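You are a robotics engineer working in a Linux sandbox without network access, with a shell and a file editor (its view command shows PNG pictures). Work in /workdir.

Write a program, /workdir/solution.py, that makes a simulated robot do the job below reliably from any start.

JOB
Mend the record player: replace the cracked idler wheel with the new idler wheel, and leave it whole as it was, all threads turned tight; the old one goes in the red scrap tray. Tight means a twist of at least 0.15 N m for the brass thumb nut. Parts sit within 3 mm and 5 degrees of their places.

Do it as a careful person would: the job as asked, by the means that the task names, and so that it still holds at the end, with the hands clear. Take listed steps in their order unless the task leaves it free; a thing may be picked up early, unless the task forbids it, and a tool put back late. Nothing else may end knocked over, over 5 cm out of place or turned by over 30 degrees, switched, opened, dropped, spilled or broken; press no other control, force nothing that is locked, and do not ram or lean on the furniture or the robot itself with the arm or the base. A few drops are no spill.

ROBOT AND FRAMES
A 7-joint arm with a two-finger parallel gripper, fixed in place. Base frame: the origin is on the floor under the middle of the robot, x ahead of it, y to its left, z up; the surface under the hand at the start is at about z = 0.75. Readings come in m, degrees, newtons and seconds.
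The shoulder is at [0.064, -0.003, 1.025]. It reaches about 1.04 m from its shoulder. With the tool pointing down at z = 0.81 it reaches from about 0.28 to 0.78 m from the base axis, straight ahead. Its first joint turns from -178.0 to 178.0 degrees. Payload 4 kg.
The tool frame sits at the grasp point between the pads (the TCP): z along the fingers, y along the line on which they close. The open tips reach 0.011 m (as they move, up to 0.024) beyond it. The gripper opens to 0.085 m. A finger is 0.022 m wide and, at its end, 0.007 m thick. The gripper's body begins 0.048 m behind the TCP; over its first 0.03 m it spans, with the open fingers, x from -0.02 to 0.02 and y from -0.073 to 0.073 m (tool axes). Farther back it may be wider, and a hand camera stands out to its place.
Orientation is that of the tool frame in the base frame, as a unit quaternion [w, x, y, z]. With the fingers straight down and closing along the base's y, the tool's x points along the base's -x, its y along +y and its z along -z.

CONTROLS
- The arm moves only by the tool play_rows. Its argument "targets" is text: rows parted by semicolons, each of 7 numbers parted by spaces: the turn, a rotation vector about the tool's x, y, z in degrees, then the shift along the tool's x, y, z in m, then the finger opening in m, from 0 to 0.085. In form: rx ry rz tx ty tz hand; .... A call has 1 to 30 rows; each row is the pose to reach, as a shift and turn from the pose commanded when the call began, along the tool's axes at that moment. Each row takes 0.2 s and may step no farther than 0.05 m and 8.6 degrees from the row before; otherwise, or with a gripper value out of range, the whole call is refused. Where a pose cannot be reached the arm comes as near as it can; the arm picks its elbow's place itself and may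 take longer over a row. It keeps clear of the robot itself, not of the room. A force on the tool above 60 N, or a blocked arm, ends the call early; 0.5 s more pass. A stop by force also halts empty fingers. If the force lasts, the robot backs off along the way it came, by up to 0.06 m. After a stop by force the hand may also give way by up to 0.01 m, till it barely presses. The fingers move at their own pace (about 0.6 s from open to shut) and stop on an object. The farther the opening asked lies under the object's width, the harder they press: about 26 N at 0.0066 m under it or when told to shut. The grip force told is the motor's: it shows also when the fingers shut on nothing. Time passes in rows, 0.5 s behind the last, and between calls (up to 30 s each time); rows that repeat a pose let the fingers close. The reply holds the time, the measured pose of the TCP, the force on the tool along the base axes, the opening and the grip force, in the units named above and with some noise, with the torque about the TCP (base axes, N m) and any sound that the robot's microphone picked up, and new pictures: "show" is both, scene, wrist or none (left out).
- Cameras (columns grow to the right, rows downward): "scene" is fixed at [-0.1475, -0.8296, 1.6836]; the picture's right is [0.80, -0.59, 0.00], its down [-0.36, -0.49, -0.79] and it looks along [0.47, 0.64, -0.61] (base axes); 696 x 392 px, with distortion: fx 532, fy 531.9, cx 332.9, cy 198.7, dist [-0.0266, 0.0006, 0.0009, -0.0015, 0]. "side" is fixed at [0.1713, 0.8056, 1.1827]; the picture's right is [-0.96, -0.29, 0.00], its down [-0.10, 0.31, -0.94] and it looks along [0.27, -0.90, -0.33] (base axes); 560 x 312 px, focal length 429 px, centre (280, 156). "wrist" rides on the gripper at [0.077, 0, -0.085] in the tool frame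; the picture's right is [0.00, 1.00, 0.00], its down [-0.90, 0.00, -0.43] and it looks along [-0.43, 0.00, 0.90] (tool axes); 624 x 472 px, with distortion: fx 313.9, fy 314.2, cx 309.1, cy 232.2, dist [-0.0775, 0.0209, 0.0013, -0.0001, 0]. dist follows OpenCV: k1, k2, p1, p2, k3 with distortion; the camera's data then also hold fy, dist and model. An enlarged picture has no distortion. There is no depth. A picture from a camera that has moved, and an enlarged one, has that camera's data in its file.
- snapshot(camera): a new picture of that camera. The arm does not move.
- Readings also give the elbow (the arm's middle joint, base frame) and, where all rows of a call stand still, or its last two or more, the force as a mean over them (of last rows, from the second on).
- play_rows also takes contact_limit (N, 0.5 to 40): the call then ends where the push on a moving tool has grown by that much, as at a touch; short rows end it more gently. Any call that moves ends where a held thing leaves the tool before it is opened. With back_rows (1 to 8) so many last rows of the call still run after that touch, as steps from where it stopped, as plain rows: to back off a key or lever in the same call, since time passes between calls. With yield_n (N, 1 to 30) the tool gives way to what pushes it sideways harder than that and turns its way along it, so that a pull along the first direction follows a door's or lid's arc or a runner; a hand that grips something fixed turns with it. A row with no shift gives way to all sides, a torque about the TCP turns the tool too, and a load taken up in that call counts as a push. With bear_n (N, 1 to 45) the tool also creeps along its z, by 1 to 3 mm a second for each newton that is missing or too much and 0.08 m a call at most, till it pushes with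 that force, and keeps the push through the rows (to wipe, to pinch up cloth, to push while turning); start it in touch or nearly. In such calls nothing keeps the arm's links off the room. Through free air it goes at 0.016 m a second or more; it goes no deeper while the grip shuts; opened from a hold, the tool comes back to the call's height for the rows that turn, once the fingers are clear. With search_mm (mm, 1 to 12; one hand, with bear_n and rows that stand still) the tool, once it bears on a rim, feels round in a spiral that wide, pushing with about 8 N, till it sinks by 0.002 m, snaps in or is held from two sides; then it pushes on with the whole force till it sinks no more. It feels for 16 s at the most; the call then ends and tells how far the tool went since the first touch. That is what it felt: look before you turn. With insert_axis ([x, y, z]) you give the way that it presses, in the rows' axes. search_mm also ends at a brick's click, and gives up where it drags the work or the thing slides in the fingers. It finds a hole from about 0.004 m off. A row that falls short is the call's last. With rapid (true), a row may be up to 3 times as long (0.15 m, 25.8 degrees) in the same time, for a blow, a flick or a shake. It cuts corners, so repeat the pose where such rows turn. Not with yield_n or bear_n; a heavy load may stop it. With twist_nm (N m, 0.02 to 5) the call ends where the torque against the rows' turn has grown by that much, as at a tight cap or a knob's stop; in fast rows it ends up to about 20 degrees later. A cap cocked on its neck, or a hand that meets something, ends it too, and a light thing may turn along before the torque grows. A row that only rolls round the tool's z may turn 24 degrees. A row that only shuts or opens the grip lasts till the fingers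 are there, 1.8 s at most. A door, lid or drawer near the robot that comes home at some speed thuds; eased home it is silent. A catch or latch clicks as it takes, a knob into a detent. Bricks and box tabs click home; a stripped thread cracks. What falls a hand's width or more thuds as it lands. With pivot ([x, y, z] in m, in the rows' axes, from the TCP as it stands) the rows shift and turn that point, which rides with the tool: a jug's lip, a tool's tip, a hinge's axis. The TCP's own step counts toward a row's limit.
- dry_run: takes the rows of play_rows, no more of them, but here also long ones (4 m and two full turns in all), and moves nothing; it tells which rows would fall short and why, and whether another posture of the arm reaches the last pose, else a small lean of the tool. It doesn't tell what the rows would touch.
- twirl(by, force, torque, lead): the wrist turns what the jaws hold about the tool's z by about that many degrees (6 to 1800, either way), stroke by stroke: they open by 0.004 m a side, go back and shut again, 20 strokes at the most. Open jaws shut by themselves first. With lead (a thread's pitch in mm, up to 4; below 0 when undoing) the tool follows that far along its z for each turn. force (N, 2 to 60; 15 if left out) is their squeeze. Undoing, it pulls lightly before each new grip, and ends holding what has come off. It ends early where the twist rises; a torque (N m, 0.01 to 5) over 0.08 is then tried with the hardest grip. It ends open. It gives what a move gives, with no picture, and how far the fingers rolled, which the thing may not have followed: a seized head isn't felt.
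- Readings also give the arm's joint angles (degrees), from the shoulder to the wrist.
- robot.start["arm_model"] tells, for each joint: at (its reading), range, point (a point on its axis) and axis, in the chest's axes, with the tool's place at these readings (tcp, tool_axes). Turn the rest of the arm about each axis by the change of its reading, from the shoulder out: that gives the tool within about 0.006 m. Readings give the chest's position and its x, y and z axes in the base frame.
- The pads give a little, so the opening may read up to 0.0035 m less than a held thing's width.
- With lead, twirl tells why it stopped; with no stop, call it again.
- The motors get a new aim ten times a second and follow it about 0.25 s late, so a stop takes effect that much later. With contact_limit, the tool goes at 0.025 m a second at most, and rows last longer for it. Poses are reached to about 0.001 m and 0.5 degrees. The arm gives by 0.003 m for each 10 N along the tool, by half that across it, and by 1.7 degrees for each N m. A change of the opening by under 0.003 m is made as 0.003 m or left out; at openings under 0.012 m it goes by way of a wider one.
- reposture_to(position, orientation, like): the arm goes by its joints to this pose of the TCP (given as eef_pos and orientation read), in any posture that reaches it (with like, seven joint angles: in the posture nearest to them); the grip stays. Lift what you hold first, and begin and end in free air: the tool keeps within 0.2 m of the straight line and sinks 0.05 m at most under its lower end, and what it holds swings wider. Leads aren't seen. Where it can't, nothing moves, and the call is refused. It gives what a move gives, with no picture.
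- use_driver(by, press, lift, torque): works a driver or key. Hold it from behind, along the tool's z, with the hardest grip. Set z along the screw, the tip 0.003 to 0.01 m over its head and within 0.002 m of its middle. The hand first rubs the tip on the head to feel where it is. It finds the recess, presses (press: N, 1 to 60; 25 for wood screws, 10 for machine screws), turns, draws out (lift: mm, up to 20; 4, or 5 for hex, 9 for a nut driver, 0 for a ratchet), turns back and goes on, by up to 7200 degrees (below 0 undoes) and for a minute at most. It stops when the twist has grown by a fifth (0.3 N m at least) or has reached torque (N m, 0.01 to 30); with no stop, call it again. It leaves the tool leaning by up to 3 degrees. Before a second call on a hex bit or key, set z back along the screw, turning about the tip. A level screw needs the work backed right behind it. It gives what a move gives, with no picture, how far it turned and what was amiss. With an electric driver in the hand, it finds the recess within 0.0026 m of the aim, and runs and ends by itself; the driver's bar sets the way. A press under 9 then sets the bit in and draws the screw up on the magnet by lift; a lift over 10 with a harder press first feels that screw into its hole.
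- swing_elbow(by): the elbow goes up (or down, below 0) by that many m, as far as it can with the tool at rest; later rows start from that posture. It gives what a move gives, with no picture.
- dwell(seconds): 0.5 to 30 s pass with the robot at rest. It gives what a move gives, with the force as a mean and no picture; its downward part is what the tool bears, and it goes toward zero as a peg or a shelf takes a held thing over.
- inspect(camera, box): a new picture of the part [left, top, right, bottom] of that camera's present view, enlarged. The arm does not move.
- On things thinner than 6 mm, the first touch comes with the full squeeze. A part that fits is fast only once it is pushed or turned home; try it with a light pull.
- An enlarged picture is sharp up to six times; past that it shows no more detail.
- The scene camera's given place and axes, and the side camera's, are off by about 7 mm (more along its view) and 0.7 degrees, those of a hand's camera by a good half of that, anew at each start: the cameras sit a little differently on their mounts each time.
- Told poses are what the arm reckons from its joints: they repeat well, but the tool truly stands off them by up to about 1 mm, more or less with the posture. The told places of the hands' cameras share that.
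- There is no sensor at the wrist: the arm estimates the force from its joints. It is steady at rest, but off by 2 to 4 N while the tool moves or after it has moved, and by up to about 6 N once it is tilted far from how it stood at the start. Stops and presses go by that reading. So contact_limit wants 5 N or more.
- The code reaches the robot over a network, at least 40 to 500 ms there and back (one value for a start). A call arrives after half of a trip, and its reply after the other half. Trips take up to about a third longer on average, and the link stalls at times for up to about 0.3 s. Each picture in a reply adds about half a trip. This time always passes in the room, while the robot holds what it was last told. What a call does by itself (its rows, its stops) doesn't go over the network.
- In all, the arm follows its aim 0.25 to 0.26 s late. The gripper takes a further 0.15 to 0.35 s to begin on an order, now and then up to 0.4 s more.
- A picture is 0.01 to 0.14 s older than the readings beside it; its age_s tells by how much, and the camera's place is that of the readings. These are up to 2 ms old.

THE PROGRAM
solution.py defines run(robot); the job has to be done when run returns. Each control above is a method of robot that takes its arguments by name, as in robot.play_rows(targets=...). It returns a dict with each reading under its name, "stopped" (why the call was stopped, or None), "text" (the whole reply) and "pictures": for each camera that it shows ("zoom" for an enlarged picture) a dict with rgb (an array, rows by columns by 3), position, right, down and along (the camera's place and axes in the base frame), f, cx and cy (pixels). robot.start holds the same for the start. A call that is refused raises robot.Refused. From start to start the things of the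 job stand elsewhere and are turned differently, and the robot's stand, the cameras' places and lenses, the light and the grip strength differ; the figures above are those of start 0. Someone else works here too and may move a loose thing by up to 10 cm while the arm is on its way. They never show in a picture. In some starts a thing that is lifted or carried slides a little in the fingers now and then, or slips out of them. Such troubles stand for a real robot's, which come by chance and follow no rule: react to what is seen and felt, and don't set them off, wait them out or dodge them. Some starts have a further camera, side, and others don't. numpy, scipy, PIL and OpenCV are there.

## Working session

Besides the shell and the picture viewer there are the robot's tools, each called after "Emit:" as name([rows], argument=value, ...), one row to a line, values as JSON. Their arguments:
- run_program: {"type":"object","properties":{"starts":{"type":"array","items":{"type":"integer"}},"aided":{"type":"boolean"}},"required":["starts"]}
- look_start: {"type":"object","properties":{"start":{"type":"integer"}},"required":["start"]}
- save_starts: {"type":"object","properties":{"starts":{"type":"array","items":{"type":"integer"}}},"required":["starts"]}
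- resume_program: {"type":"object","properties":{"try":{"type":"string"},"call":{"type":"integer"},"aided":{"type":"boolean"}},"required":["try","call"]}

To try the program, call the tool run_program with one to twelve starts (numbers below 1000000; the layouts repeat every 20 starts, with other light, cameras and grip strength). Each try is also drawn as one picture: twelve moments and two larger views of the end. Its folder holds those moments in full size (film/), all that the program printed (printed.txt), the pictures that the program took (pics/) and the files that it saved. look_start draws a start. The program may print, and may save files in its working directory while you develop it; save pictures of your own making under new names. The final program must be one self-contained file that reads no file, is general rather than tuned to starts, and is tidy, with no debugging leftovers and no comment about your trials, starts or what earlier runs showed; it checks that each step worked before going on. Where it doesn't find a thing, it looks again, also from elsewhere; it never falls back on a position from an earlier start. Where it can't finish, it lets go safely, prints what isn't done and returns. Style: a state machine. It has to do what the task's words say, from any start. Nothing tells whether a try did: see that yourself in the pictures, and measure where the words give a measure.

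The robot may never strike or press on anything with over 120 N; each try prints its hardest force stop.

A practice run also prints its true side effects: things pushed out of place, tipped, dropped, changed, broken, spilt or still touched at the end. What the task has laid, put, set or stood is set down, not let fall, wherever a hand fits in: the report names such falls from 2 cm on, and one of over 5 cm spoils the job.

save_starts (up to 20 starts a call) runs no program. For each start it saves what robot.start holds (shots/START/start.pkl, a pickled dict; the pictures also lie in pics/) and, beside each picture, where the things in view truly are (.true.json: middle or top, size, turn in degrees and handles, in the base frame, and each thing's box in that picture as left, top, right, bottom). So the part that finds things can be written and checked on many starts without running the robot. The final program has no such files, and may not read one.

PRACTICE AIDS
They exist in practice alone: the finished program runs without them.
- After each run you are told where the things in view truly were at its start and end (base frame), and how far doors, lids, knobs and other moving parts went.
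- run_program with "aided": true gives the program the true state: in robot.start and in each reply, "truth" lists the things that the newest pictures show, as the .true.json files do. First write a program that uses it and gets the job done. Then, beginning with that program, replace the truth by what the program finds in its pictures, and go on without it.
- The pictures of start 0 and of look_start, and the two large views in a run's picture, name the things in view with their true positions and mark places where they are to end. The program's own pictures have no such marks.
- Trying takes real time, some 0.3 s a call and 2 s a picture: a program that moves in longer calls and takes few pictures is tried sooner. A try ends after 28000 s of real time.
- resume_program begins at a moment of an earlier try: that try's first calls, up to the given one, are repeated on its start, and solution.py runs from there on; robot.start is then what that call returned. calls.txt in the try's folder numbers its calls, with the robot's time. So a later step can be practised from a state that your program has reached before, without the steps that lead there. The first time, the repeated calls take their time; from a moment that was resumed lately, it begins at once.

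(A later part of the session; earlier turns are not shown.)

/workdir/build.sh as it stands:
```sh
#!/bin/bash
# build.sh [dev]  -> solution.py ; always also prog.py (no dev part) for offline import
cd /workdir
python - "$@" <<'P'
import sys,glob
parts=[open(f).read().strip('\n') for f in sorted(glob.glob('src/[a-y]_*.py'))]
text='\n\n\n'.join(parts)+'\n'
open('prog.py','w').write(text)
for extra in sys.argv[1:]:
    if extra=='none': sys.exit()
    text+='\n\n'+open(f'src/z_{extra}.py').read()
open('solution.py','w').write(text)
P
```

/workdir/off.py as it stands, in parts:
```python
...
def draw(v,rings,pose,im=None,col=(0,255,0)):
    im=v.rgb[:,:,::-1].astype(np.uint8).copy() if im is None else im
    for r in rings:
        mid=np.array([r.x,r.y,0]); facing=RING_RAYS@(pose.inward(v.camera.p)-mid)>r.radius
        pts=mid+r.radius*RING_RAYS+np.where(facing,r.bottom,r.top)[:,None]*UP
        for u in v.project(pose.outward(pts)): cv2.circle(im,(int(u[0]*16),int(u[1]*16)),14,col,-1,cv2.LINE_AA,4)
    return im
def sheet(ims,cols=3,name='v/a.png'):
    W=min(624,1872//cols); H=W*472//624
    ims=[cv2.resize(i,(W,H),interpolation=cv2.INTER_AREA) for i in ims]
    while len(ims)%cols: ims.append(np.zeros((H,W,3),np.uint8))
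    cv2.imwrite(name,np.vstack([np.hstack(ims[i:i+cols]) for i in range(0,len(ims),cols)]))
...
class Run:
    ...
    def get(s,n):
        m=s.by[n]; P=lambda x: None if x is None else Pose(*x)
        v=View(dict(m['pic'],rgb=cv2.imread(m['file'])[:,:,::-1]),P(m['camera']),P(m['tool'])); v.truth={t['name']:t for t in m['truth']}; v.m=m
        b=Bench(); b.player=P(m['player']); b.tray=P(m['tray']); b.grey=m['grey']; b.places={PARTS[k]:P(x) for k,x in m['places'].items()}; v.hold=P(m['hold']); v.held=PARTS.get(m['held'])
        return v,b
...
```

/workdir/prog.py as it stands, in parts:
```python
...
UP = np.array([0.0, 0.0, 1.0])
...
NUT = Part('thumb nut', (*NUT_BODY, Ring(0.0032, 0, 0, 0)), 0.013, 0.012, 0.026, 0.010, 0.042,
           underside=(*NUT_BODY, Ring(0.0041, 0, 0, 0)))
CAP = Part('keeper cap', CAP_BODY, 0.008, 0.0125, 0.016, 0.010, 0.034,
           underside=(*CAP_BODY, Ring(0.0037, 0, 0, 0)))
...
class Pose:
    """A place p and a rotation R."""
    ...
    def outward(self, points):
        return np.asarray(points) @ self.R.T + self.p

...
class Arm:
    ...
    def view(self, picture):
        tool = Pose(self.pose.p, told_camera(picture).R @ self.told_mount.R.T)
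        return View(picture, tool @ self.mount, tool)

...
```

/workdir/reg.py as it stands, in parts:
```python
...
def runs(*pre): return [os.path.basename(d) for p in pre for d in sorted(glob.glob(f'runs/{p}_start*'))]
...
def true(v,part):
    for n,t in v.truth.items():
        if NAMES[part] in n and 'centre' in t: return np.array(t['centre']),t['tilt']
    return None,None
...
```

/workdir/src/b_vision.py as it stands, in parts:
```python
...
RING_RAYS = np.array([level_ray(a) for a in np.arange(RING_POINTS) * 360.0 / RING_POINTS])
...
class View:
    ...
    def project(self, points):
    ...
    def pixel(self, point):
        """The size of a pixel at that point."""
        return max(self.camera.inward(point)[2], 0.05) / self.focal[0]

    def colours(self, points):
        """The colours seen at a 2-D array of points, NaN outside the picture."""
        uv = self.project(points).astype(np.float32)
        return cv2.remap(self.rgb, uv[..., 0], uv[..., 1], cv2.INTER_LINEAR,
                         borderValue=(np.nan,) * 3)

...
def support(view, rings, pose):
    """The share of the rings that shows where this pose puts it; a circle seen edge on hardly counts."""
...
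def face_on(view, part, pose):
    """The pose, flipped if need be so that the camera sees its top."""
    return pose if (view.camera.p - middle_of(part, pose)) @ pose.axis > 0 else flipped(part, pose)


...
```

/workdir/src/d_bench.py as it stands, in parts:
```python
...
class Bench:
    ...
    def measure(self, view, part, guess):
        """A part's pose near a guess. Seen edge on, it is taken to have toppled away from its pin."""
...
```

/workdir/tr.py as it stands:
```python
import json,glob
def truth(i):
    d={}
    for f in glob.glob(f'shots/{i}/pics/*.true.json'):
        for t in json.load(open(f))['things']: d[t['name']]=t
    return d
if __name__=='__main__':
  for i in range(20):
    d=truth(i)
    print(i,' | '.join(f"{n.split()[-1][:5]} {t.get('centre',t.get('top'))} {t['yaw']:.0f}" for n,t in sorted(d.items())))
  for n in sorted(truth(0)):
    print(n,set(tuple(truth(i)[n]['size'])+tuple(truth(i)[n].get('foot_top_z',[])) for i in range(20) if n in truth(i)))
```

```bash
cd /workdir; cat src/e_worker.py
```

```text
# ---------------------------------------------------------------------------------------------
# Looking for parts and handling them
# ---------------------------------------------------------------------------------------------

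LOOKOUT_HEIGHT = 0.32
HOVER = 0.026
MAX_TWIRLS = 8
ROUND_THE_PLAYER = [(x, y) for y in (0.10, -0.10, 0.30) for x in (-0.22, 0.32, 0.05, -0.44, 0.54)]
USABLE_LEAN, RIGHTING_LEAN = 28, 55


class Worker:
    """Finds, takes, carries and fits parts, and checks each of these."""

    def __init__(self, arm, bench):
        self.arm, self.bench = arm, bench
        self.hold = None
        self.misses = []

    def travel(self, goal):
        """Goes over what is in the way: level with an empty hand, and low with a part."""
        arm = self.arm
        route = arm.route(goal)
        opening = arm.held.width if arm.held else arm.opening
        safe = np.array([self.bench.safe_height(pose, opening, arm.held, self.hold) for pose in route])
        safe = np.minimum(np.maximum.accumulate(safe), np.maximum.accumulate(safe[::-1])[::-1])
        safe = np.maximum(safe, (min if arm.held else max)(arm.pose.p[2], goal.p[2]))
        if apart(arm.pose.p, goal.p) > 0.002 or len(route) > 4:
            route = [arm.within_reach(Pose((*pose.p[:2], z), pose.R)) for pose, z in zip(route, safe)]
            arm.follow(route)
        arm.move(goal)

    def look_down_on(self, point):
        """Goes where the camera overlooks the table round a point, above all that stands there."""
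        arm = self.arm
        if not arm.held:
            arm.opening = FULL_OPENING
        height = self.bench.table + LOOKOUT_HEIGHT
        out = np.clip(apart(point, arm.shoulder) + 0.03, 0.33, 0.68)
        place = arm.shoulder + out * level_ray(arm.azimuth(point))
        arm.rise_to(height)
        arm.move(arm.within_reach(arm.facing((*place[:2], height), 0)))

    def lookouts(self, first=None):
        """Overlooks one point of the table after another, by their distance from a first one."""
        points = [self.bench.on_player(xy, -DECK_HEIGHT).p for xy in ROUND_THE_PLAYER]
        if first is not None:
            points = [np.array([*first[:2], self.bench.table])] + sorted(points, key=lambda p: apart(p, first))
        for point in points:
            self.look_down_on(point)
            yield point

    def sighting_near(self, part, guess):
        """The surest match in an enlarged picture, but no doubtful one that has misled twice."""
        view = self.arm.zoom(middle_of(part, guess), part.radius + 0.015)
        for match in self.bench.sightings(view, part, [guess.p], 0.01, 8, [guess]):
            if match.support >= SURE or sum(apart(match.pose.p, miss) < 0.015 for miss in self.misses) < 2:
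                return match
        return None

    def pick_out(self, view, part, point, reach):
        """Finds a part in a picture from above and makes sure of it in an enlarged one."""
        bench, tried, found = self.bench, [], []
        levels = (0.01, DECK_HEIGHT + 0.01, DECK_HEIGHT + 0.045)
        centres = [np.array([*point[:2], bench.table + part.height + z]) for z in levels]
        for guess, _ in bench.sightings(view, part, centres, reach, 40):
            if all(np.linalg.norm(guess.p - other) > part.radius for other in tried):
                tried.append(guess.p)
                found += filter(None, [self.sighting_near(part, guess)])
            if len(tried) == 8 or found and best_of(found).support >= SURE:
                break
        if found:
            bench.note(part, best_of(found).pose)
        return bool(found)

    def search(self, part):
        """Looks for a part, first under the hand and then all round the player."""
        for point in self.lookouts(self.arm.pose.p):
            if self.pick_out(self.arm.zoom(point + 0.03 * UP, part.radius + 0.12), part, point, 0.17):
                return
        self.misses.clear()
        raise Setback(f'the {part.name} is nowhere to be seen')

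    def search_tray(self, near):
        for point in self.lookouts(near):
            self.bench.tray = find_tray(self.arm.look(), point, 0.3)
            if self.bench.tray:
                return
        raise Setback('the scrap tray is nowhere to be seen')

    def track_player(self):
        """Corrects the player's pose from where the hand is; finds it anew if it has been moved."""
        bench, rings = self.bench, self.bench.landmarks()
        match = fit_rings(self.arm.look(), rings, bench.player, TURNED, 0.003)
        if match.support > 0.35:
            bench.move_player(Pose((*match.pose.p[:2], bench.player.p[2]), match.pose.R))
            return
        for _ in self.lookouts(bench.player.p):
            player = find_player(self.arm.look(), rings, bench.player.p, 0.15)
            if player:
                bench.move_player(player)
                break
        raise Setback('the player did not show where it had been')

    def visit_player(self):
        """Goes to see where the player stands."""
        self.travel(self.arm.facing(self.bench.on_player(SPINDLE, SPINDLE_TOP + 2 * HOVER).p, 0))
        self.track_player()

    def stance(self, part, frame, holds, rolls=range(-150, 151, 10)):
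        """The tool's pose for one of these holds in a part's frame that leaves the fingers most room."""
        arm, options = self.arm, []
        liked = (0, 0, 50, -50, 90)[len(self.misses) % 5]
        for rank, hold in enumerate(holds):
            for roll in rolls:
                tool = Pose(frame.p, tip_over(frame.axis) @ turn(UP, arm.azimuth(frame.p) + roll)) @ hold
                merit = self.bench.room(tool, part) - 0.00003 * abs(roll - liked) - 0.0025 * rank / len(holds)
                options.append((merit - (not arm.reaches(tool.shifted(2 * HOVER * UP))), tool))
        return arm.within_reach(max(options, key=lambda option: option[0])[1])

    def grip_pose(self, part):
        """A toppled part is gripped with the camera at its top, and with a lean that helps to right it."""
        pose = self.bench.places[part]
        frame = grip_frame(part, pose)
        if not is_toppled(part, pose):
            return self.stance(part, frame, [usual_hold(part, lean) for lean in range(part.lean, 25, 4)])
        holds = [usual_hold(part, lean - pose.tilt / 9).shifted((shift, 0, 0))
                 for shift in np.roll((0.0, 0.004, 0.008, -0.005), -len(self.misses)) for lean in (0, 10, -8)]
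        rolls = (-90, 90) if pose.tilt > 165 else [wrap(bearing(pose.axis) - self.arm.azimuth(pose.p))]
        return self.stance(part, frame, holds, rolls)

    def look_at(self, part):
        """Measures a part that is expected under the hand, and tells whether it lies as expected."""
        guess = self.bench.places.pop(part)
        match = self.sighting_near(part, guess)
        if match:
            self.bench.note(part, match.pose)
        if not match or match.support < FAIR or match.pose.axis @ guess.axis < 0.9:
            self.misses.append(guess.p)
            return False
        return apart(match.pose.p, guess.p) < 0.004

    def hover_pose(self, part):
        return self.grip_pose(part).shifted(HOVER * grip_frame(part, self.bench.places[part]).axis)

    def hover_over(self, part):
        """Brings the open hand over a part, wherever that is by now."""
        for _ in range(6):
            if part not in self.bench.places:
                self.search(part)
            self.arm.opening = part.opening
            self.travel(self.hover_pose(part))
            if self.bench.height_on_pin(part) is not None:
                self.track_player()
            if self.look_at(part):
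                return
        raise Setback(f'the {part.name} does not show from close by')

    def straddle(self, part):
        """Lowers the open fingers round a part."""
        self.hover_over(part)
        arm, grip = self.arm, self.grip_pose(part)
        arm.move(self.hover_pose(part))
        arm.feel(grip.p - arm.pose.p)
        if np.linalg.norm(arm.pose.p - grip.p) > 0.003:
            self.misses.append(grip.p)
            raise Setback(f'the fingers met something beside the {part.name}')

    def close_on(self, part):
        self.arm.set_opening(0.0)
        if not self.arm.grips(part):
            self.misses.append(self.arm.pose.p)
            self.arm.set_opening(part.opening)
            raise Setback(f'the fingers did not close on the {part.name}')

    def lift(self, part):
        """Draws a gripped part off its pin or its support."""
        bench, arm = self.bench, self.arm
        height = bench.height_on_pin(part)
        pose = bench.places.pop(part)
        x = unit(np.cross(pose.axis, arm.pose.R[:, 1]))
        self.hold = Pose(pose.p, np.c_[x, np.cross(pose.axis, x), pose.axis]).inverse() @ arm.pose
        arm.held, arm.opening, arm.sounds = part, 0.0, ''
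        self.misses.clear()
        way = CLEARANCE + (0.0 if height is None else bench.pin_length(part) - height)
        if arm.shift(way * UP, contact_limit=30):
            raise Setback(f'the {part.name} is stuck')

    def right(self):
        """Turns a part that was taken up toppled toward upright, and lets it settle beside the spindle."""
        arm, bench, part = self.arm, self.bench, self.arm.held
        spot = bench.on_player(RIGHTING_SPOT)
        spot.p[2] = bench.ground(part, spot.p) + part.height
        lean = min(abs(lean_of(self.hold)), RIGHTING_LEAN)
        self.travel((spot @ usual_hold(part, lean)).shifted(2 * CLEARANCE * UP))
        if not arm.feel(-4 * CLEARANCE * UP):
            raise Setback(f'nothing was felt under the {part.name}')
        self.let_go()

    def turn_nut(self, direction, **options):
        """Turns the straddled nut some way, and withdraws unless it has come off in the fingers."""
        arm = self.arm
        stopped = arm.twirl(by=1800 * direction, lead=1000 * THREAD_PITCH * direction, **options)
        if direction < 0 and arm.grips(NUT):
            self.bench.places[NUT] = arm.pose @ usual_hold(NUT, 0).inverse()
            self.lift(NUT)
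        else:
            arm.shift(HOVER * UP)
        arm.raise_elbow()
        return stopped

    def take(self, part):
        """Ends with the part held clear of its place; the nut is unscrewed if it is on the spindle."""
        arm = self.arm
        for _ in range(MAX_TWIRLS):
            if arm.held is part and abs(lean_of(self.hold)) < USABLE_LEAN:
                return
            if arm.held is part:
                self.right()
            self.straddle(part)
            height = self.bench.height_on_pin(NUT) if part is NUT else None
            if height is None or height > THREAD_LENGTH - THREAD_PITCH:
                self.close_on(part)
                if height is None or arm.comes_away():
                    self.lift(part)
                    continue
            self.turn_nut(-1, force=25)
        raise Setback(f'the {part.name} has not come off')

    def held_pose(self):
        return self.arm.pose @ self.hold.inverse()

    def check_hold(self):
        """Measures how the part lies in the fingers, in which it may have slid or tipped."""
        arm, part, expected = self.arm, self.arm.held, self.held_pose()
        view = arm.zoom(expected.p, part.radius + 0.012)
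        turns = [expected.R @ turn((0, 1, 0), tilt) for tilt in (0, -15, 15, -30, 30)]
        guesses = [expected] + likely_poses(view, part.rings[:2], [expected.p], 0.012, 3, turns)
        matches = [fit_rings(view, part.rings, guess, IN_THE_HAND) for guess in guesses]
        free = max(matches, key=lambda match: match.support + 0.05 * (match is matches[0]))
        if free.support < 0.35:
            raise Setback(f'the {part.name} does not show between the fingers')
        spreads = (UNMOVED, SLID) if part.underside else ()
        best = plainest(free, (fit_rings(view, part.rings, expected, spread) for spread in spreads))
        self.hold = best.pose.inverse() @ arm.pose

    def bring_over(self, target, height, watch=lambda: None):
        """Holds the part level over target(), which watch() may correct once the hand is there."""
        arm, part = self.arm, self.arm.held
        self.travel(arm.within_reach(self.stance(part, target(), [self.hold]).shifted(height * UP)))
        for _ in range(3):
            watch()
            self.check_hold()
            held = self.held_pose()
            level = Pose(target().p + height * UP, tip_over(held.axis).T @ held.R)
            arm.move(arm.within_reach(level @ self.hold))
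            if apart(held.p, level.p) < 0.003 and held.tilt < 4:
                return

    def let_go(self):
        """Takes the push off the part, opens the fingers and draws them up."""
        arm, part = self.arm, self.arm.held
        arm.ease_off()
        pose = self.held_pose()
        self.bench.places[part] = pose if pose.tilt > 60 else Pose(pose.p)
        arm.held = None
        arm.set_opening(part.opening)
        arm.shift(HOVER * UP)

    def set_down(self, target, watch=lambda: None):
        """Sets the held part down by touch and looks that it lies there."""
        part = self.arm.held
        self.bring_over(target, 0.015 if self.bench.over_player(target().p) else 0.055, watch)
        way = self.held_pose().p[2] - target().p[2]
        if not self.arm.feel(-(way + 0.006) * UP, expected=way - 0.002):
            raise Setback(f'nothing was felt under the {part.name}')
        if self.held_pose().p[2] - target().p[2] > 0.005:
            raise Setback(f'the {part.name} met something on its way down')
        self.let_go()
        if not self.look_at(part):
            raise Setback(f'the {part.name} does not lie where it was set down')

    def set_aside(self, part):
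        self.take(part)
        self.set_down(lambda: self.bench.rest(part))

    def slide_on(self, part, short=0.0):
        """Lowers a part onto its pin until it stands no more than short above its seat."""
        arm, bench = self.arm, self.bench
        self.take(part)
        self.bring_over(lambda: bench.seat(part), bench.pin_length(part) + CLEARANCE,
                        (lambda: None) if part is PLATTER else self.track_player)

        def left():
            return self.held_pose().p[2] - bench.seat(part).p[2] - short

        arm.feel(-(left() + 0.004) * UP, expected=left() - 0.0015)
        if left() > 0.003:
            arm.press(9, search_mm=4)
            arm.feel(-(left() + 0.004) * UP, expected=left() - 0.0015)
        if not -0.004 - short < left() < 0.003:
            raise Setback(f'the {part.name} did not go onto its pin')

    def leave_seated(self):
        part = self.arm.held
        self.let_go()
        if not (self.look_at(part) and self.bench.is_seated(part)):
            raise Setback(f'the {part.name} does not sit in its place')
```

```bash
cd /workdir; cat src/f_job.py src/z_dev.py src/z_drop.py; cat anom.py ed.py lg.sh
```

```text
# ---------------------------------------------------------------------------------------------
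# The state machine
# ---------------------------------------------------------------------------------------------

class State(Enum):
    FIND_PLAYER = 'find the record player'
    CALIBRATE = 'calibrate the hand camera'
    SURVEY = 'find the new wheel, the scrap tray and room for the platter'
    REMOVE_NUT = 'take off the thumb nut'
    REMOVE_PLATTER = 'take off the platter'
    REMOVE_CAP = 'take off the keeper cap'
    SCRAP_OLD_WHEEL = 'put the cracked wheel in the scrap tray'
    FIT_NEW_WHEEL = 'fit the new wheel'
    FIT_CAP = 'press the keeper cap on'
    FIT_PLATTER = 'put the platter back'
    FIT_NUT = 'put the thumb nut on the spindle'
    TIGHTEN_NUT = 'turn the thumb nut tight'
    DONE = 'done'


# After a setback a state is tried again, but for these, which go back.
FALLBACKS = {State.CALIBRATE: State.FIND_PLAYER, State.TIGHTEN_NUT: State.FIT_NUT}
MAX_SETBACKS = 6


class Repair:
    """Each state is a method that checks its own result and returns the next state."""

    def __init__(self, robot):
        self.robot = robot
        self.arm, self.bench = Arm(robot), Bench()
        self.worker = Worker(self.arm, self.bench)

    def run(self):
        state, setbacks = State.FIND_PLAYER, Counter()
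        while state is not State.DONE and setbacks[state] < MAX_SETBACKS:
            try:
                state = getattr(self, state.name.lower())()
            except (Setback, self.robot.Refused) as setback:
                print(f'Could not {state.value}: {setback}')
                setbacks[state] += 1
                self.attempt(self.recover, setbacks[state] % 2 == 0)
                if setbacks[state] < MAX_SETBACKS:
                    state = FALLBACKS.get(state, state)
        self.attempt(self.empty_the_hand)
        self.attempt(self.arm.rise_to, ROUGH_TABLE + LOOKOUT_HEIGHT)
        left = list(State)[list(State).index(state):-1]
        print('Not done: ' + '; '.join(s.value for s in left) if left else 'The record player is mended.')

    def attempt(self, action, *arguments):
        try:
            action(*arguments)
        except (Setback, self.robot.Refused) as setback:
            print(f'While recovering: {setback}')

    def recover(self, regrip):
        """Draws the hand up; a part that is still held may be set aside to be gripped anew."""
        arm = self.arm
        if not arm.held and arm.opening < 0.03:
            arm.set_opening(0.03)
        arm.rise_to(arm.pose.p[2] + 0.03)
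        if arm.held and regrip:
            self.worker.set_aside(arm.held)
            self.worker.visit_player()

    def empty_the_hand(self):
        """Sets a held part aside or, failing that, down on whatever is under it."""
        if self.arm.held:
            self.attempt(self.worker.set_aside, self.arm.held)
        if self.arm.held:
            self.arm.feel((self.bench.table - self.arm.pose.p[2]) * UP)
            self.worker.let_go()

    def find_player(self):
        arm, bench = self.arm, self.bench
        deck, height = (ROUGH_TABLE + DECK_HEIGHT) * UP, ROUGH_TABLE + 0.37
        arm.opening = FULL_OPENING
        arm.rise_to(height)
        points = [0.5 * level_ray(angle) for angle in (20, 60, -20, 100, -60)]
        for camera in [name for name in ('side', 'scene') if name in self.robot.start['pictures']]:
            picture = self.robot.snapshot(camera=camera)['pictures'][camera]
            player = find_player(View(picture, told_camera(picture)), PLATTER_RINGS, deck, 0.8)
            if player:
                points.insert(0, player.p)
        for point in points:
            arm.reposture(arm.within_reach(arm.facing((*point[:2], height), 0)))
            view = arm.look()
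            bench.player = find_player(view, PLATTER_RINGS, (*point[:2], deck[2]), 0.3)
            if bench.player:
                bench.grey = table_grey(view, bench.player)
                return State.CALIBRATE
        raise Setback('no camera shows it')

    def calibrate(self):
        """Pictures of the platter from several sides fix the camera's mount, a touch its height."""
        arm, bench = self.arm, self.bench
        spindle = bench.on_player(SPINDLE, SPINDLE_TOP).p
        across = level_ray(arm.azimuth(spindle) + 90)
        views = []
        for side, height, roll in ((0, 0.20, 0), (0.04, 0.08, 75), (-0.04, 0.08, -75), (0, 0.05, 0)):
            arm.move(arm.facing(spindle + side * across + height * UP, roll))
            views.append(arm.look())
        mount, platter, error = calibrate(views, arm.mount, bench.seat(PLATTER))
        if error > 0.0004:
            raise Setback('the pictures of the platter disagree')
        spindle = platter.p + (SPINDLE_TOP - SEATS[PLATTER][2]) * UP
        arm.set_opening(0.0)
        arm.move(arm.facing(spindle + (tip_reach(0.0) + 0.015) * UP, 0))
        if not arm.feel(-0.03 * UP):
            raise Setback('the spindle was not felt')
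        correction = arm.pose.p[2] - tip_reach(0.0) - spindle[2]
        arm.shift(0.02 * UP)
        arm.mount = mount.shifted(-correction * UP)
        origin = spindle + (correction - SPINDLE_TOP) * UP
        views[0].camera = views[0].tool @ arm.mount
        bench.player = player_frame(views[0], origin).pose
        bench.places = {part: bench.seat(part) for part in (OLD_WHEEL, CAP, PLATTER, NUT)}
        return State.SURVEY

    def survey(self):
        arm, bench = self.arm, self.bench
        step = 0.004
        grid = level_grid(bench.on_player(BODY_MIDDLE, -DECK_HEIGHT).p, 0.55, step)
        out = np.linalg.norm((grid - arm.shoulder)[..., :2], axis=2)
        bare = np.zeros(out.shape, bool)
        for point in self.worker.lookouts():
            view = arm.look()
            bench.tray = bench.tray or find_tray(view, point, 0.3)
            if NEW_WHEEL not in bench.places:
                self.worker.pick_out(view, NEW_WHEEL, point, 0.25)
            bare |= bare_table(view, grid, bench.grey)
            room = step * cv2.distanceTransform(bare.astype(np.uint8), cv2.DIST_L2, 5)
            spots = grid[(room > PLATTER.radius + 0.02) & (out > 0.3) & (out < 0.66)]
            if len(spots) and bench.tray and NEW_WHEEL in bench.places:
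                nearest = min(spots, key=lambda spot: apart(spot, bench.player.p))
                bench.platter_rest = Pose(nearest + PLATTER.height * UP)
                return State.REMOVE_NUT
        raise Setback('not all of them show')

    def remove_nut(self):
        self.worker.set_aside(NUT)
        return State.REMOVE_PLATTER

    def remove_platter(self):
        self.worker.set_aside(PLATTER)
        return State.REMOVE_CAP

    def remove_cap(self):
        self.worker.set_aside(CAP)
        return State.SCRAP_OLD_WHEEL

    def scrap_old_wheel(self):
        bench, worker = self.bench, self.worker

        def watch_tray():
            if not tray_is_at(self.arm.look(), bench.tray):
                worker.search_tray(bench.tray.p)
                raise Setback('the tray did not show where it had been')

        if not self.arm.held and OLD_WHEEL not in bench.places:
            worker.search(OLD_WHEEL)
        if not bench.in_tray(OLD_WHEEL):
            worker.take(OLD_WHEEL)
            worker.set_down(lambda: bench.tray.shifted(OLD_WHEEL.height * UP), watch_tray)
        worker.search_tray(bench.tray.p)
        if not bench.in_tray(OLD_WHEEL):
            raise Setback('it does not lie in the tray')
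        return State.FIT_NEW_WHEEL

    def fit_new_wheel(self):
        self.worker.slide_on(NEW_WHEEL)
        self.worker.leave_seated()
        return State.FIT_CAP

    def fit_cap(self):
        self.worker.slide_on(CAP, short=0.002)
        for push in CAP_PUSHES:
            self.arm.press(push)
            if any(sound in self.arm.sounds for sound in ('snap', 'click')):
                self.worker.leave_seated()
                return State.FIT_PLATTER
        raise Setback('it has not snapped home')

    def fit_platter(self):
        self.worker.slide_on(PLATTER)
        self.worker.leave_seated()
        return State.FIT_NUT

    def fit_nut(self):
        self.worker.slide_on(NUT, short=THREAD_LENGTH)
        self.worker.let_go()
        return State.TIGHTEN_NUT

    def tighten_nut(self):
        bench, worker = self.bench, self.worker
        for _ in range(MAX_TWIRLS):
            worker.straddle(NUT)
            if bench.height_on_pin(NUT) is None:
                raise Setback('it is not on the spindle')
            if 'torque' in worker.turn_nut(1, force=15, torque=TIGHTENING_TWIST):
                worker.hover_over(NUT)
                if bench.is_seated(NUT):
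                    return State.DONE
                break
        raise Setback('it has not come down on the platter')


def run(robot):
    Repair(robot).run()
# ---- development wrapper (not part of the final program) ----
import pickle, sys, time, traceback
_run = run
_NAMES = {NUT: 'brass thumb nut', CAP: 'keeper cap', PLATTER: 'record platter', OLD_WHEEL: 'cracked', NEW_WHEEL: 'new idler'}
_D = dict(n=0, t=0.0, views=[], truth=[], job=None, log=None)
def _mm(x): return '[' + ' '.join('%.1f' % (1000 * a) for a in x) + ']'
def _log(*a):
    print('%3d %6.1f' % (_D['n'], _D['t']), *a, file=_D['log']); _D['log'].flush()
def _true(part):
    for t in _D['truth']:
        if _NAMES[part] in t['name'] and 'centre' in t: return np.array(t['centre']), t['tilt']
    return None, None
def _stack():
    f, out = sys._getframe(2), []
    while f and f.f_code.co_name != 'run':
        if not f.f_code.co_name.startswith(('_', '<')): out.append(f.f_code.co_name)
        f = f.f_back
    return '.'.join(out[::-1])
class _Proxy:
    def __init__(s, robot): s.r, s.start, s.Refused = robot, robot.start, robot.Refused
    def __getattr__(s, name):
        def _call(**kw):
            try: r = getattr(s.r, name)(**kw)
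            except s.Refused as e:
                _log('REFUSED', name, e, kw); raise
            _D['n'] += 1; _D['t'] = r.get('t', _D['t'])
            if r.get('pictures'): _D['truth'] = r.get('truth') or []
            if 'eef_pos' in r:
                extra = [l for l in r['text'].split('\n') if l.split(':')[0] not in ('t', 'eef_pos', 'orientation', 'ft_force', 'wrist_torque', 'finger_gap', 'grip_force', 'joint angles', 'elbow', 'chest position', 'chest axes', 'mean force') and not l.startswith(('joints allow', 'stopped'))]
                opts = {k: v for k, v in kw.items() if k not in ('targets', 'position', 'orientation', 'like', 'insert_axis')}
                _log(_stack(), kw.get('targets', '').count(';') + 1, opts or '', _mm(r['eef_pos']), 'F', r['ft_force'], 'g', r['finger_gap'], r['grip_force'], 'q', [round(a) for a in r['joint angles']], r['stopped'] or '', extra or '')
            return r
        return _call
def _patch(cls, name):
    def deco(fn):
        old = getattr(cls, name)
        def _new(self, *a, **k): return fn(old, self, *a, **k)
        setattr(cls, name, _new)
    return deco
@_patch(Arm, 'view')
def _view(old, self, picture):
    v = old(self, picture); j = _D['job']; b = j.bench; P = lambda p: None if p is None else (p.p, p.R)
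    _D['views'].append(dict(n=_D['n'], tag=_stack(), pic={k: x for k, x in picture.items() if k != 'rgb'}, camera=P(v.camera), tool=P(v.tool), truth=_D['truth'],
                            player=P(b.player), tray=P(b.tray), grey=b.grey, places={k.name: P(x) for k, x in b.places.items()}, held=self.held and self.held.name, hold=P(j.worker.hold), mount=P(self.mount), rest=P(b.platter_rest)))
    return v
@_patch(Worker, 'sighting_near')
def _near(old, self, part, guess):
    m = old(self, part, guess); _D['last'] = _D.get('last', []) + [m and (round(float(m.support), 2), round(m.pose.tilt))]; return m
@_patch(Worker, 'look_at')
def _look_at(old, self, part):
    before = self.bench.places[part]; _D['last'] = []; ok = old(self, part); t, tilt = _true(part); p = self.bench.places.get(part)
    _log('  LOOK', part.name, ok, _D['last'], *(('moved', _mm(p.p - before.p), 'tilt %.1f' % p.tilt, 'pin', self.bench.height_on_pin(part) and round(1000 * self.bench.height_on_pin(part), 1)) if ok else ()), *(('| err', _mm(middle_of(part, p if ok else before) - t), 'tilt', tilt) if t is not None else ()))
    return ok
@_patch(Worker, 'pick_out')
def _pick_out(old, self, view, part, point, reach):
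    _D['last'] = []; ok = old(self, view, part, point, reach); t, tilt = _true(part); p = self.bench.places.get(part)
    _log('  PICK', part.name, ok, _D['last'], p and _mm(middle_of(part, p)), p and round(p.tilt), *(('| true', _mm(t), tilt) if t is not None else ()))
    return ok
@_patch(Worker, 'check_hold')
def _check_hold(old, self):
    before = self.held_pose(); part = self.arm.held
    try: old(self)
    finally:
        p = self.held_pose(); t, tilt = _true(part); R = self.arm.pose.R
        _log('  HOLD', part.name, 'slid(tool)', _mm((p.p - before.p) @ R), 'tilt %.1f' % p.tilt, *(('| err(tool)', _mm((middle_of(part, p) - t) @ R), 'tilt', tilt) if t is not None else ()))
@_patch(Worker, 'track_player')
def _track(old, self):
    before = self.bench.player
    try: old(self)
    finally:
        p = self.bench.player; v = _D['views'][-1]
        _log('  TRACK', _mm(p.p - before.p), 'yaw %.2f' % bearing(p.R[:, 0]), 'support', round(_D['fit'].support, 2))
_fit = fit_rings
def fit_rings(*a, **k):
    _D['fit'] = m = _fit(*a, **k); return m
for _s in list(State)[:-1]:
    def _state(old, self, _s=_s):
        _log('STATE', _s.name)
        try: nxt = old(self)
        except Exception as e:
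            _log('SETBACK', e); print('[%d]' % _D['n'], end=' '); raise
        b = self.bench
        if _s is State.CALIBRATE: _log('  player', _mm(b.player.p), bearing(b.player.R[:, 0]), 'mount', _mm((self.arm.told_mount.inverse() @ self.arm.mount).p))
        if _s is State.SURVEY: _log('  tray', _mm(b.tray.p), bearing(b.tray.R[:, 0]), 'rest', _mm(b.player.inward(b.platter_rest.p)))
        return nxt
    _patch(Repair, _s.name.lower())(_state)
def run(robot):
    _D['log'] = open('log.txt', 'w'); t0 = time.time()
    pickle.dump(dict(robot.start, pictures={'wrist': {k: v for k, v in robot.start['pictures']['wrist'].items() if k != 'rgb'}}), open('start.pkl', 'wb'))
    _D['job'] = job = Repair(_Proxy(robot))
    try:
        job.run()
        if '_after' in globals(): _after(job)
    except Exception: print(traceback.format_exc()[-900:])
    finally:
        pickle.dump(_D['views'], open('views.pkl', 'wb')); print('calls', _D['n'], 'sim %.0f real %.0f' % (_D['t'], time.time() - t0))
# ---- drop test (development only): lets parts go in mid carry to exercise the recovery ----
import random
MAX_SETBACKS = 8
_DROP = dict(left=None, rng=None)
_DROPS = {'REMOVE_NUT': 2, 'REMOVE_CAP': 3}
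_STOP = 'scrap_old_wheel'
@_patch(Arm, 'follow')
def _follow(old, self, route):
    st = _stack(); state = st.split('.')[0].upper(); part = self.held
    if _DROP['rng'] is None: _DROP['rng'] = random.Random(int(1e4 * abs(self.pose.p).sum()) + int(self.lens.focal[0] * 100)); _DROP['left'] = dict(_DROPS)
    rng = _DROP['rng']
    if st.startswith(_STOP): raise KeyboardInterrupt
    if not (part and st.endswith('bring_over.travel') and _DROP['left'].get(state)): return old(self, route)
    _DROP['left'][state] -= 1
    j = _D['job']; b = j.bench; w = j.worker
    seat = b.seat(part).p; way = unit((b.rest(part).p - seat) * (1, 1, 0)) @ turn(UP, rng.uniform(-25, 25))
    out = rng.choice([rng.uniform(0.019, 0.026), rng.uniform(0.085, 0.091), rng.uniform(0.005, 0.016)] if part is NUT else [rng.uniform(0.025, 0.029), rng.uniform(0.004, 0.009)])
    at = seat + out * way + (b.pin_length(part) + CLEARANCE) * UP
    w.travel(w.stance(part, Pose(at), [w.hold])); start = self.pose.p
    self.held = None; self.opening = part.width + 0.006
    self.play([Pose(start + s * way, self.pose.R) for s in (0.0005, 0.001, 0.002, 0.004)])
    self.shift(0.05 * UP); w.look_down_on(start); self.look(); t, tilt = _true(part)
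    rel = lambda p: None if p is None else _mm(b.player.inward(p))
    _log('  DROP', part.name, 'at', rel(start), '->', rel(t), 'tilt', tilt); print('DROP', part.name[:6], rel(t), tilt)
    if tilt is not None and tilt > 15: _DROP['left'][state] = 0
    raise Setback('test')
_run2 = run
def run(robot):
    try: _run2(robot)
    except KeyboardInterrupt: pass
# anom.py PREFIX : unusual lines in the logs of a batch
import sys,glob,re,numpy as np
def vec(s): return np.array([float(x) for x in s.split()])
for d in sorted(glob.glob(f'runs/{sys.argv[1]}_start*'),key=lambda d:int(d.split('start')[1])):
    out=[]; state=''; lo=1
    for l in open(d+'/log.txt'):
        l=l.rstrip(); bad=False
        if 'STATE' in l: state=l.split()[-1]
        if 'SETBACK' in l or 'REFUSED' in l or ('PICK' in l and state!='SURVEY'): bad=True
        if '  LOOK' in l:
            m=re.search(r'moved \[([^]]*)\]',l); e=re.search(r'err \[([^]]*)\]',l); s=re.search(r'(True|False) \[([^]]*)\]',l)
            bad='False' in l or np.linalg.norm(vec(m.group(1))[:2])>2.5 or (e and np.linalg.norm(vec(e.group(1)))>2.6) or max(vec(s.group(2).replace(',',' ')))<0.6
        if '  HOLD' in l:
            m=re.search(r'slid\(tool\) \[([^]]*)\] tilt (\S+)',l); e=re.search(r'err\(tool\) \[([^]]*)\] tilt (\S+)',l)
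            bad=np.linalg.norm(vec(m.group(1)))>2 or float(m.group(2))>3 or (e and (np.linalg.norm(vec(e.group(1))[:2])>1.7 or abs(vec(e.group(1))[2])>2.8 or float(e.group(2))>3))
        if '  TRACK' in l:
            m=re.search(r'TRACK \[([^]]*)\].*support (\S+)',l); bad=np.linalg.norm(vec(m.group(1)))>1.2 or float(m.group(2))<0.55
        if 'search_mm' in l or 'too hard' in l or 'thud' in l or 'crack\'' in l: bad=True; l=re.sub(r' F \[.*q \[[^]]*\]','',l); l=re.sub(r' \S*\.(\S+\.\S+) ',r' \1 ',l)
        if bad: out.append(re.sub(' +',' ',l)[:int(sys.argv[2]) if len(sys.argv)>2 else 170])
    print('==',d[5:]); print('\n'.join(out[:14]+(['...'] if len(out)>14 else [])),end='\n' if out else '')
def sub(f,a,b,n=1):
    s=open(f).read(); assert s.count(a)>=1,(f,a); open(f,'w').write(s.replace(a,b) if n==0 else s.replace(a,b,n))
def cut(f,a,b,new=''):
    "replace from the start of a up to (not including) b"
    s=open(f).read(); i=s.index(a); j=s.index(b,i+1) if b else len(s); open(f,'w').write(s[:i]+new+s[j:])
A,B,C,D,E,F=['src/%s.py'%x for x in('a_model','b_vision','c_arm','d_bench','e_worker','f_job')]
Z='src/z_dev.py'
#!/bin/bash
# lg.sh DIR FROM TO : log lines for calls in range, shortened
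awk -v a=$2 -v b=$3 '$1>=a && $1<=b' runs/$1/log.txt | sed -e 's/the force on the tool changed by as much as was asked.*/CONTACT/' -e "s/'contact_limit': /cl/" -e 's/ q \[[^]]*\]//' -e 's/hover_over\.//; s/take\.straddle\./str./; s/\.follow\.play//; s/\.shift\.play//; s/remove_[a-z]*\.//; s/fit_[a-z_]*\.//; s/scrap_old_wheel\.//' | cut -c1-${4:-190}
```

```bash
cd /workdir; cat q4.py reg.py off.py sh.py; ls runs | tail -30
```

```text
# regression of look_at on saved views, starting from the guess that the program had
from reg import *
import time
S=collections.defaultdict(list)
for d in runs(*sys.argv[1:]):
    r=Run(d); L={}
    for l in open(f'runs/{d}/log.txt'):
        m=re.match(r'\s*(\d+) +\S+ +LOOK',l)
        if m: L[int(m.group(1))]=l.strip()
    for n,(kind,part) in looks(d).items():
        if n not in r.by or kind!='LOOK': continue
        v,b=r.get(n); c,tilt=true(v,part)
        if c is None: continue
        g=Pose(c+part.height/2*UP+np.random.default_rng(n).normal(size=3)*0.001); t=time.time()
        if abs(v.project(c)-v.centre*0-[312,236]).max()>150: continue
        m=next(b.sightings(v,part,[g.p],0.01,8,[g]),None); t=time.time()-t
        if m is None: print(d,n,part.name,'NONE',tilt,L[n][10:130]); continue
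        e=1e3*(middle_of(part,m.pose)-c)
        if np.hypot(*e[:2])>2 or abs(e[2])>2.5 or abs(m.pose.tilt-tilt)>5: print(d,n,part.name,'%.2f'%m.support,mm(e/1e3),round(m.pose.tilt),tilt,L[n][10:150])
        else: S[part.name].append([m.support,*e,m.pose.tilt-tilt,t])
np.set_printoptions(precision=2,suppress=True)
for k,a in S.items(): a=np.array(a); print(k,len(a),'support',np.percentile(a[:,0],[0,10,50]),'mean',a[:,1:].mean(0),'sd',a[:,1:].std(0))
# regression of the fits on saved views: new against old and against the truth
from off import *
import old,sys,collections,re
def runs(*pre): return [os.path.basename(d) for p in pre for d in sorted(glob.glob(f'runs/{p}_start*'))]
def conv(v):
    o=old.View.__new__(old.View); o.__dict__.update(v.__dict__); o.camera=old.Pose(v.camera.p,v.camera.R); return o
OLD={p:getattr(old,n) for n,p in (('NUT',NUT),('CAP',CAP),('PLATTER',PLATTER),('OLD_WHEEL',OLD_WHEEL),('NEW_WHEEL',NEW_WHEEL))}
def looks(d):
    out={}
    for l in open(f'runs/{d}/log.txt'):
        m=re.match(r'\s*(\d+) +\S+ +(LOOK|HOLD) (thumb nut|keeper cap|platter|cracked idler wheel|new idler wheel)',l)
        if m: out[int(m.group(1))]=(m.group(2),PARTS[m.group(3)])
    return out
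def true(v,part):
    for n,t in v.truth.items():
        if NAMES[part] in n and 'centre' in t: return np.array(t['centre']),t['tilt']
    return None,None
if __name__=='__main__':
    rng=np.random.default_rng(0); S=collections.defaultdict(list)
    for d in runs('014'):
        r=Run(d)
        for n,(kind,part) in looks(d).items():
            if n not in r.by: continue
            v,b=r.get(n); c,tilt=true(v,part)
            if c is None or tilt>5: continue
            g=Pose(c+part.height/2*UP+rng.normal(size=3)*0.0005); spread=ANY_TILT
            m=fit_rings(v,part.rings,g,spread); o=old.fit_rings(conv(v),OLD[part].rings,old.Pose(g.p),spread)
            t=c+part.height/2*UP; s=unit(t-v.camera.p)
            S[kind,part.name].append([m.support,o.support,1e3*(m.pose.p-t)@s,1e3*(o.pose.p-t)@s,m.pose.tilt,o.pose.tilt,1e3*np.linalg.norm(np.cross(m.pose.p-o.pose.p,s))])
    for k,a in sorted(S.items()):
        a=np.array(a); print(k,len(a),'support new %.2f min %.2f old %.2f min %.2f | range new %.1f±%.1f old %.1f±%.1f | tilt new %.1f max %.1f old %.1f max %.1f | across max %.1f'%(a[:,0].mean(),a[:,0].min(),a[:,1].mean(),a[:,1].min(),a[:,2].mean(),a[:,2].std(),a[:,3].mean(),a[:,3].std(),a[:,4].mean(),a[:,4].max(),a[:,5].mean(),a[:,5].max(),a[:,6].max()))
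from prog import *
import pickle,time
from tr import truth
class Fake:
    def __init__(s,i): s.start=pickle.load(open(f'shots/{i}/start.pkl','rb'))
def load(arm,f):
    d=pickle.load(open(f+'.pkl','rb')); arm.note(d['r']); v=arm.view(d['pic']); v.truth={t['name']:t for t in d['truth'] or []}; return v
def draw(v,rings,pose,im=None,col=(0,255,0)):
    im=v.rgb[:,:,::-1].astype(np.uint8).copy() if im is None else im
    for r in rings:
        mid=np.array([r.x,r.y,0]); facing=RING_RAYS@(pose.inward(v.camera.p)-mid)>r.radius
        pts=mid+r.radius*RING_RAYS+np.where(facing,r.bottom,r.top)[:,None]*UP
        for u in v.project(pose.outward(pts)): cv2.circle(im,(int(u[0]*16),int(u[1]*16)),14,col,-1,cv2.LINE_AA,4)
    return im
def sheet(ims,cols=3,name='v/a.png'):
    W=min(624,1872//cols); H=W*472//624
    ims=[cv2.resize(i,(W,H),interpolation=cv2.INTER_AREA) for i in ims]
    while len(ims)%cols: ims.append(np.zeros((H,W,3),np.uint8))
    cv2.imwrite(name,np.vstack([np.hstack(ims[i:i+cols]) for i in range(0,len(ims),cols)]))
def mm(x): return np.round(np.asarray(x)*1000,1).tolist()
def setup(i):
    arm=Arm(Fake(i)); mp,mR,pp,pR,g=pickle.load(open(f'cal_{i}.pkl','rb')); arm.mount=Pose(mp,mR); b=Bench(); b.player=Pose(pp,pR); b.grey=g; return arm,b
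def tp(v,name,h):
    for n,t in v.truth.items():
        if name in n and 'centre' in t: return Pose(np.array(t['centre'])+h/2*UP)
import glob,os
PARTS={p.name:p for p in (NUT,CAP,PLATTER,OLD_WHEEL,NEW_WHEEL)}
NAMES={NUT:'brass thumb nut',CAP:'keeper cap',PLATTER:'record platter',OLD_WHEEL:'cracked',NEW_WHEEL:'new idler'}
class Run:
    def __init__(s,d):
        s.d=d='runs/'+d; s.meta=pickle.load(open(d+'/views.pkl','rb'))
        fs=sorted([f for f in glob.glob(d+'/pics/*.png') if f.endswith(('wrist.png','zoom.png')) and not os.path.basename(f).startswith('000')],key=lambda f:int(os.path.basename(f).split('_')[0]))
        assert len(fs)>=len(s.meta),(len(fs),len(s.meta)); fs=fs[len(fs)-len(s.meta):]
        for m,f in zip(s.meta,fs): m['file']=f
        s.by={m['n']:m for m in s.meta}
    def get(s,n):
        m=s.by[n]; P=lambda x: None if x is None else Pose(*x)
        v=View(dict(m['pic'],rgb=cv2.imread(m['file'])[:,:,::-1]),P(m['camera']),P(m['tool'])); v.truth={t['name']:t for t in m['truth']}; v.m=m
        b=Bench(); b.player=P(m['player']); b.tray=P(m['tray']); b.grey=m['grey']; b.places={PARTS[k]:P(x) for k,x in m['places'].items()}; v.hold=P(m['hold']); v.held=PARTS.get(m['held'])
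        return v,b
def label(im,t):
    cv2.putText(im,str(t),(5,24),0,0.8,(0,255,0),2); return im
from off import *
import sys
ims=[]
for a in sys.argv[2:]:
    if 'start' in a: r=Run(a); d=a
    else: ims.append(label(r.get(int(a))[0].rgb[:,:,::-1].astype(np.uint8).copy(),d[-7:]+' '+a))
sheet(ims,int(sys.argv[1]))
014_start9
015_start9
016_start0
016_start12
016_start13
016_start14
016_start15
016_start16
016_start17
016_start18
016_start19
016_start2
016_start5
016_start7
017_start0
017_start12
017_start14
017_start17
017_start18
017_start19
017_start3
017_start5
018_start0
018_start1
018_start12
018_start16
018_start17
018_start19
018_start4
018_start8
```

```bash
cd /workdir; ./build.sh dev; cat > u1.py <<'E'
from reg import *
r=Run('014_start7'); v,b=r.get(154); c,tilt=true(v,CAP)
g=Pose(c+CAP.height/2*UP)
m=b.measure(v,CAP,g); print(m.support,m.pose.tilt, v.m['tag'])
p=face_on(v,CAP,m.pose)
print(support(v,CAP.underside[2:],p))
im=v.rgb[:,:,::-1].astype(np.uint8).copy()
sheet([im,draw(v,CAP.underside,p)],2)
E
python u1.py; cat top.py | head -30
```

```text
0.6845571930443899 180.0 fit_cap.leave_seated.look_at.zoom
0.5
from reg import *
SETS=[('016_start12',NUT),('016_start17',NUT),('016_start16',NUT),('016_start18',NUT),('016_start0',NUT),('016_start2',NUT),('016_start5',NUT),('016_start13',CAP),('016_start14',CAP),('016_start15',CAP),('016_start19',CAP)]
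def views(d):
    r=Run(d); return [r.get(m['n']) for m in r.meta[-7:]]
if __name__=='__main__':
    ims=[]
    for d,part in SETS:
        vs=views(d)
        for k in (1,2,3):
            v,b=vs[k]; ims.append(label(v.rgb[:,:,::-1].astype(np.uint8).copy(),d[9:]+' '+str(k)))
        c,tilt=true(vs[0][0],part); print(d,part.name,mm(b.player.inward(c)),tilt,[t for n,t in vs[0][0].truth.items() if NAMES[part] in n][0])
    sheet(ims,6)
```

View /workdir/v/a.png

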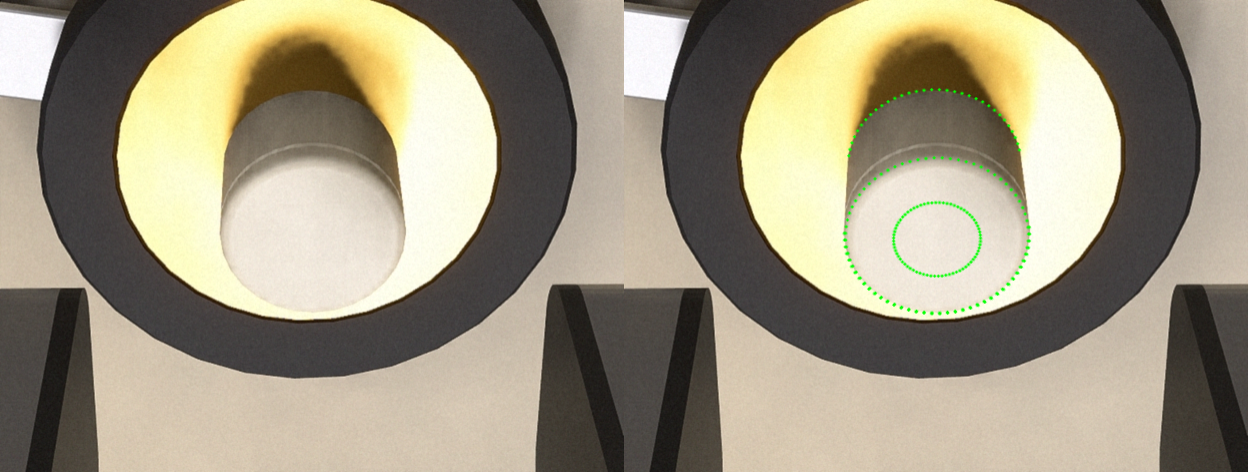

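```bash
cd /workdir; cat > u2.py <<'E'
from reg import *
def strength(view,ring,pose):
    # colour step across the ring, per direction
    a,b=(view.colours(pose.outward((ring.radius+d)*RING_RAYS)[None])[0] for d in (-0.0007,0.0007))
    return np.nanmedian(np.linalg.norm(a-b,axis=1))/3**.5
rows=collections.defaultdict(list); ims=[]
for d in runs('014','016','017','018'):
    r=Run(d)
    for m in r.meta:
        if not m['tag'].endswith('zoom') or m['held']: continue
        v,b=r.get(m['n'])
        for part in (CAP,NUT):
            c,tilt=true(v,part)
            if c is None or 10<tilt<150 or b.player is None: continue
            if np.abs(v.project(c)-[312,236]).max()>150 or v.pixel(c)>0.0003: continue
            g=Pose(c+part.height/2*UP)
            mt=b.measure(v,part,g)
            if mt.support<0.5: continue
            p=face_on(v,part,mt.pose)
            rows[part.name,tilt>90].append((support(v,part.underside[2:],p),strength(v,part.underside[2],p),support(v,part.rings[2:],p) if part.rings[2:] else 0,v.pixel(c)*1e3))
            if tilt>90 and part is CAP: ims.append(v.rgb[:,:,::-1].astype(np.uint8).copy())
np.set_printoptions(precision=2,suppress=True)
for k,a in rows.items(): a=np.array(a); print(k,len(a)); print(np.percentile(a,[0,5,50,95,100],axis=0).T)
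sheet(ims[:12],4)
E
python u2.py
```

```text
('thumb nut', False) 293
[[ 0.    0.    0.    0.    0.01]
 [ 1.75  3.02  6.33 13.54 22.77]
 [ 0.56  0.74  0.94  1.    1.  ]
 [ 0.11  0.11  0.11  0.17  0.2 ]]
('keeper cap', False) 153
[[0.   0.   0.01 0.31 0.5 ]
 [0.28 0.52 2.03 4.27 7.88]
 [0.   0.   0.   0.   0.  ]
 [0.09 0.09 0.09 0.18 0.19]]
('thumb nut', True) 28
[[  0.67   0.67   1.     1.     1.  ]
 [ 31.94  38.95 162.97 204.05 204.45]
 [  0.     0.     0.     0.3    0.35]
 [  0.11   0.11   0.12   0.18   0.19]]
('keeper cap', True) 3
[[  0.35   0.37   0.58   0.61   0.61]
 [ 72.99  75.32  96.29 113.42 115.32]
 [  0.     0.     0.     0.     0.  ]
 [  0.1    0.1    0.1    0.17   0.18]]
```

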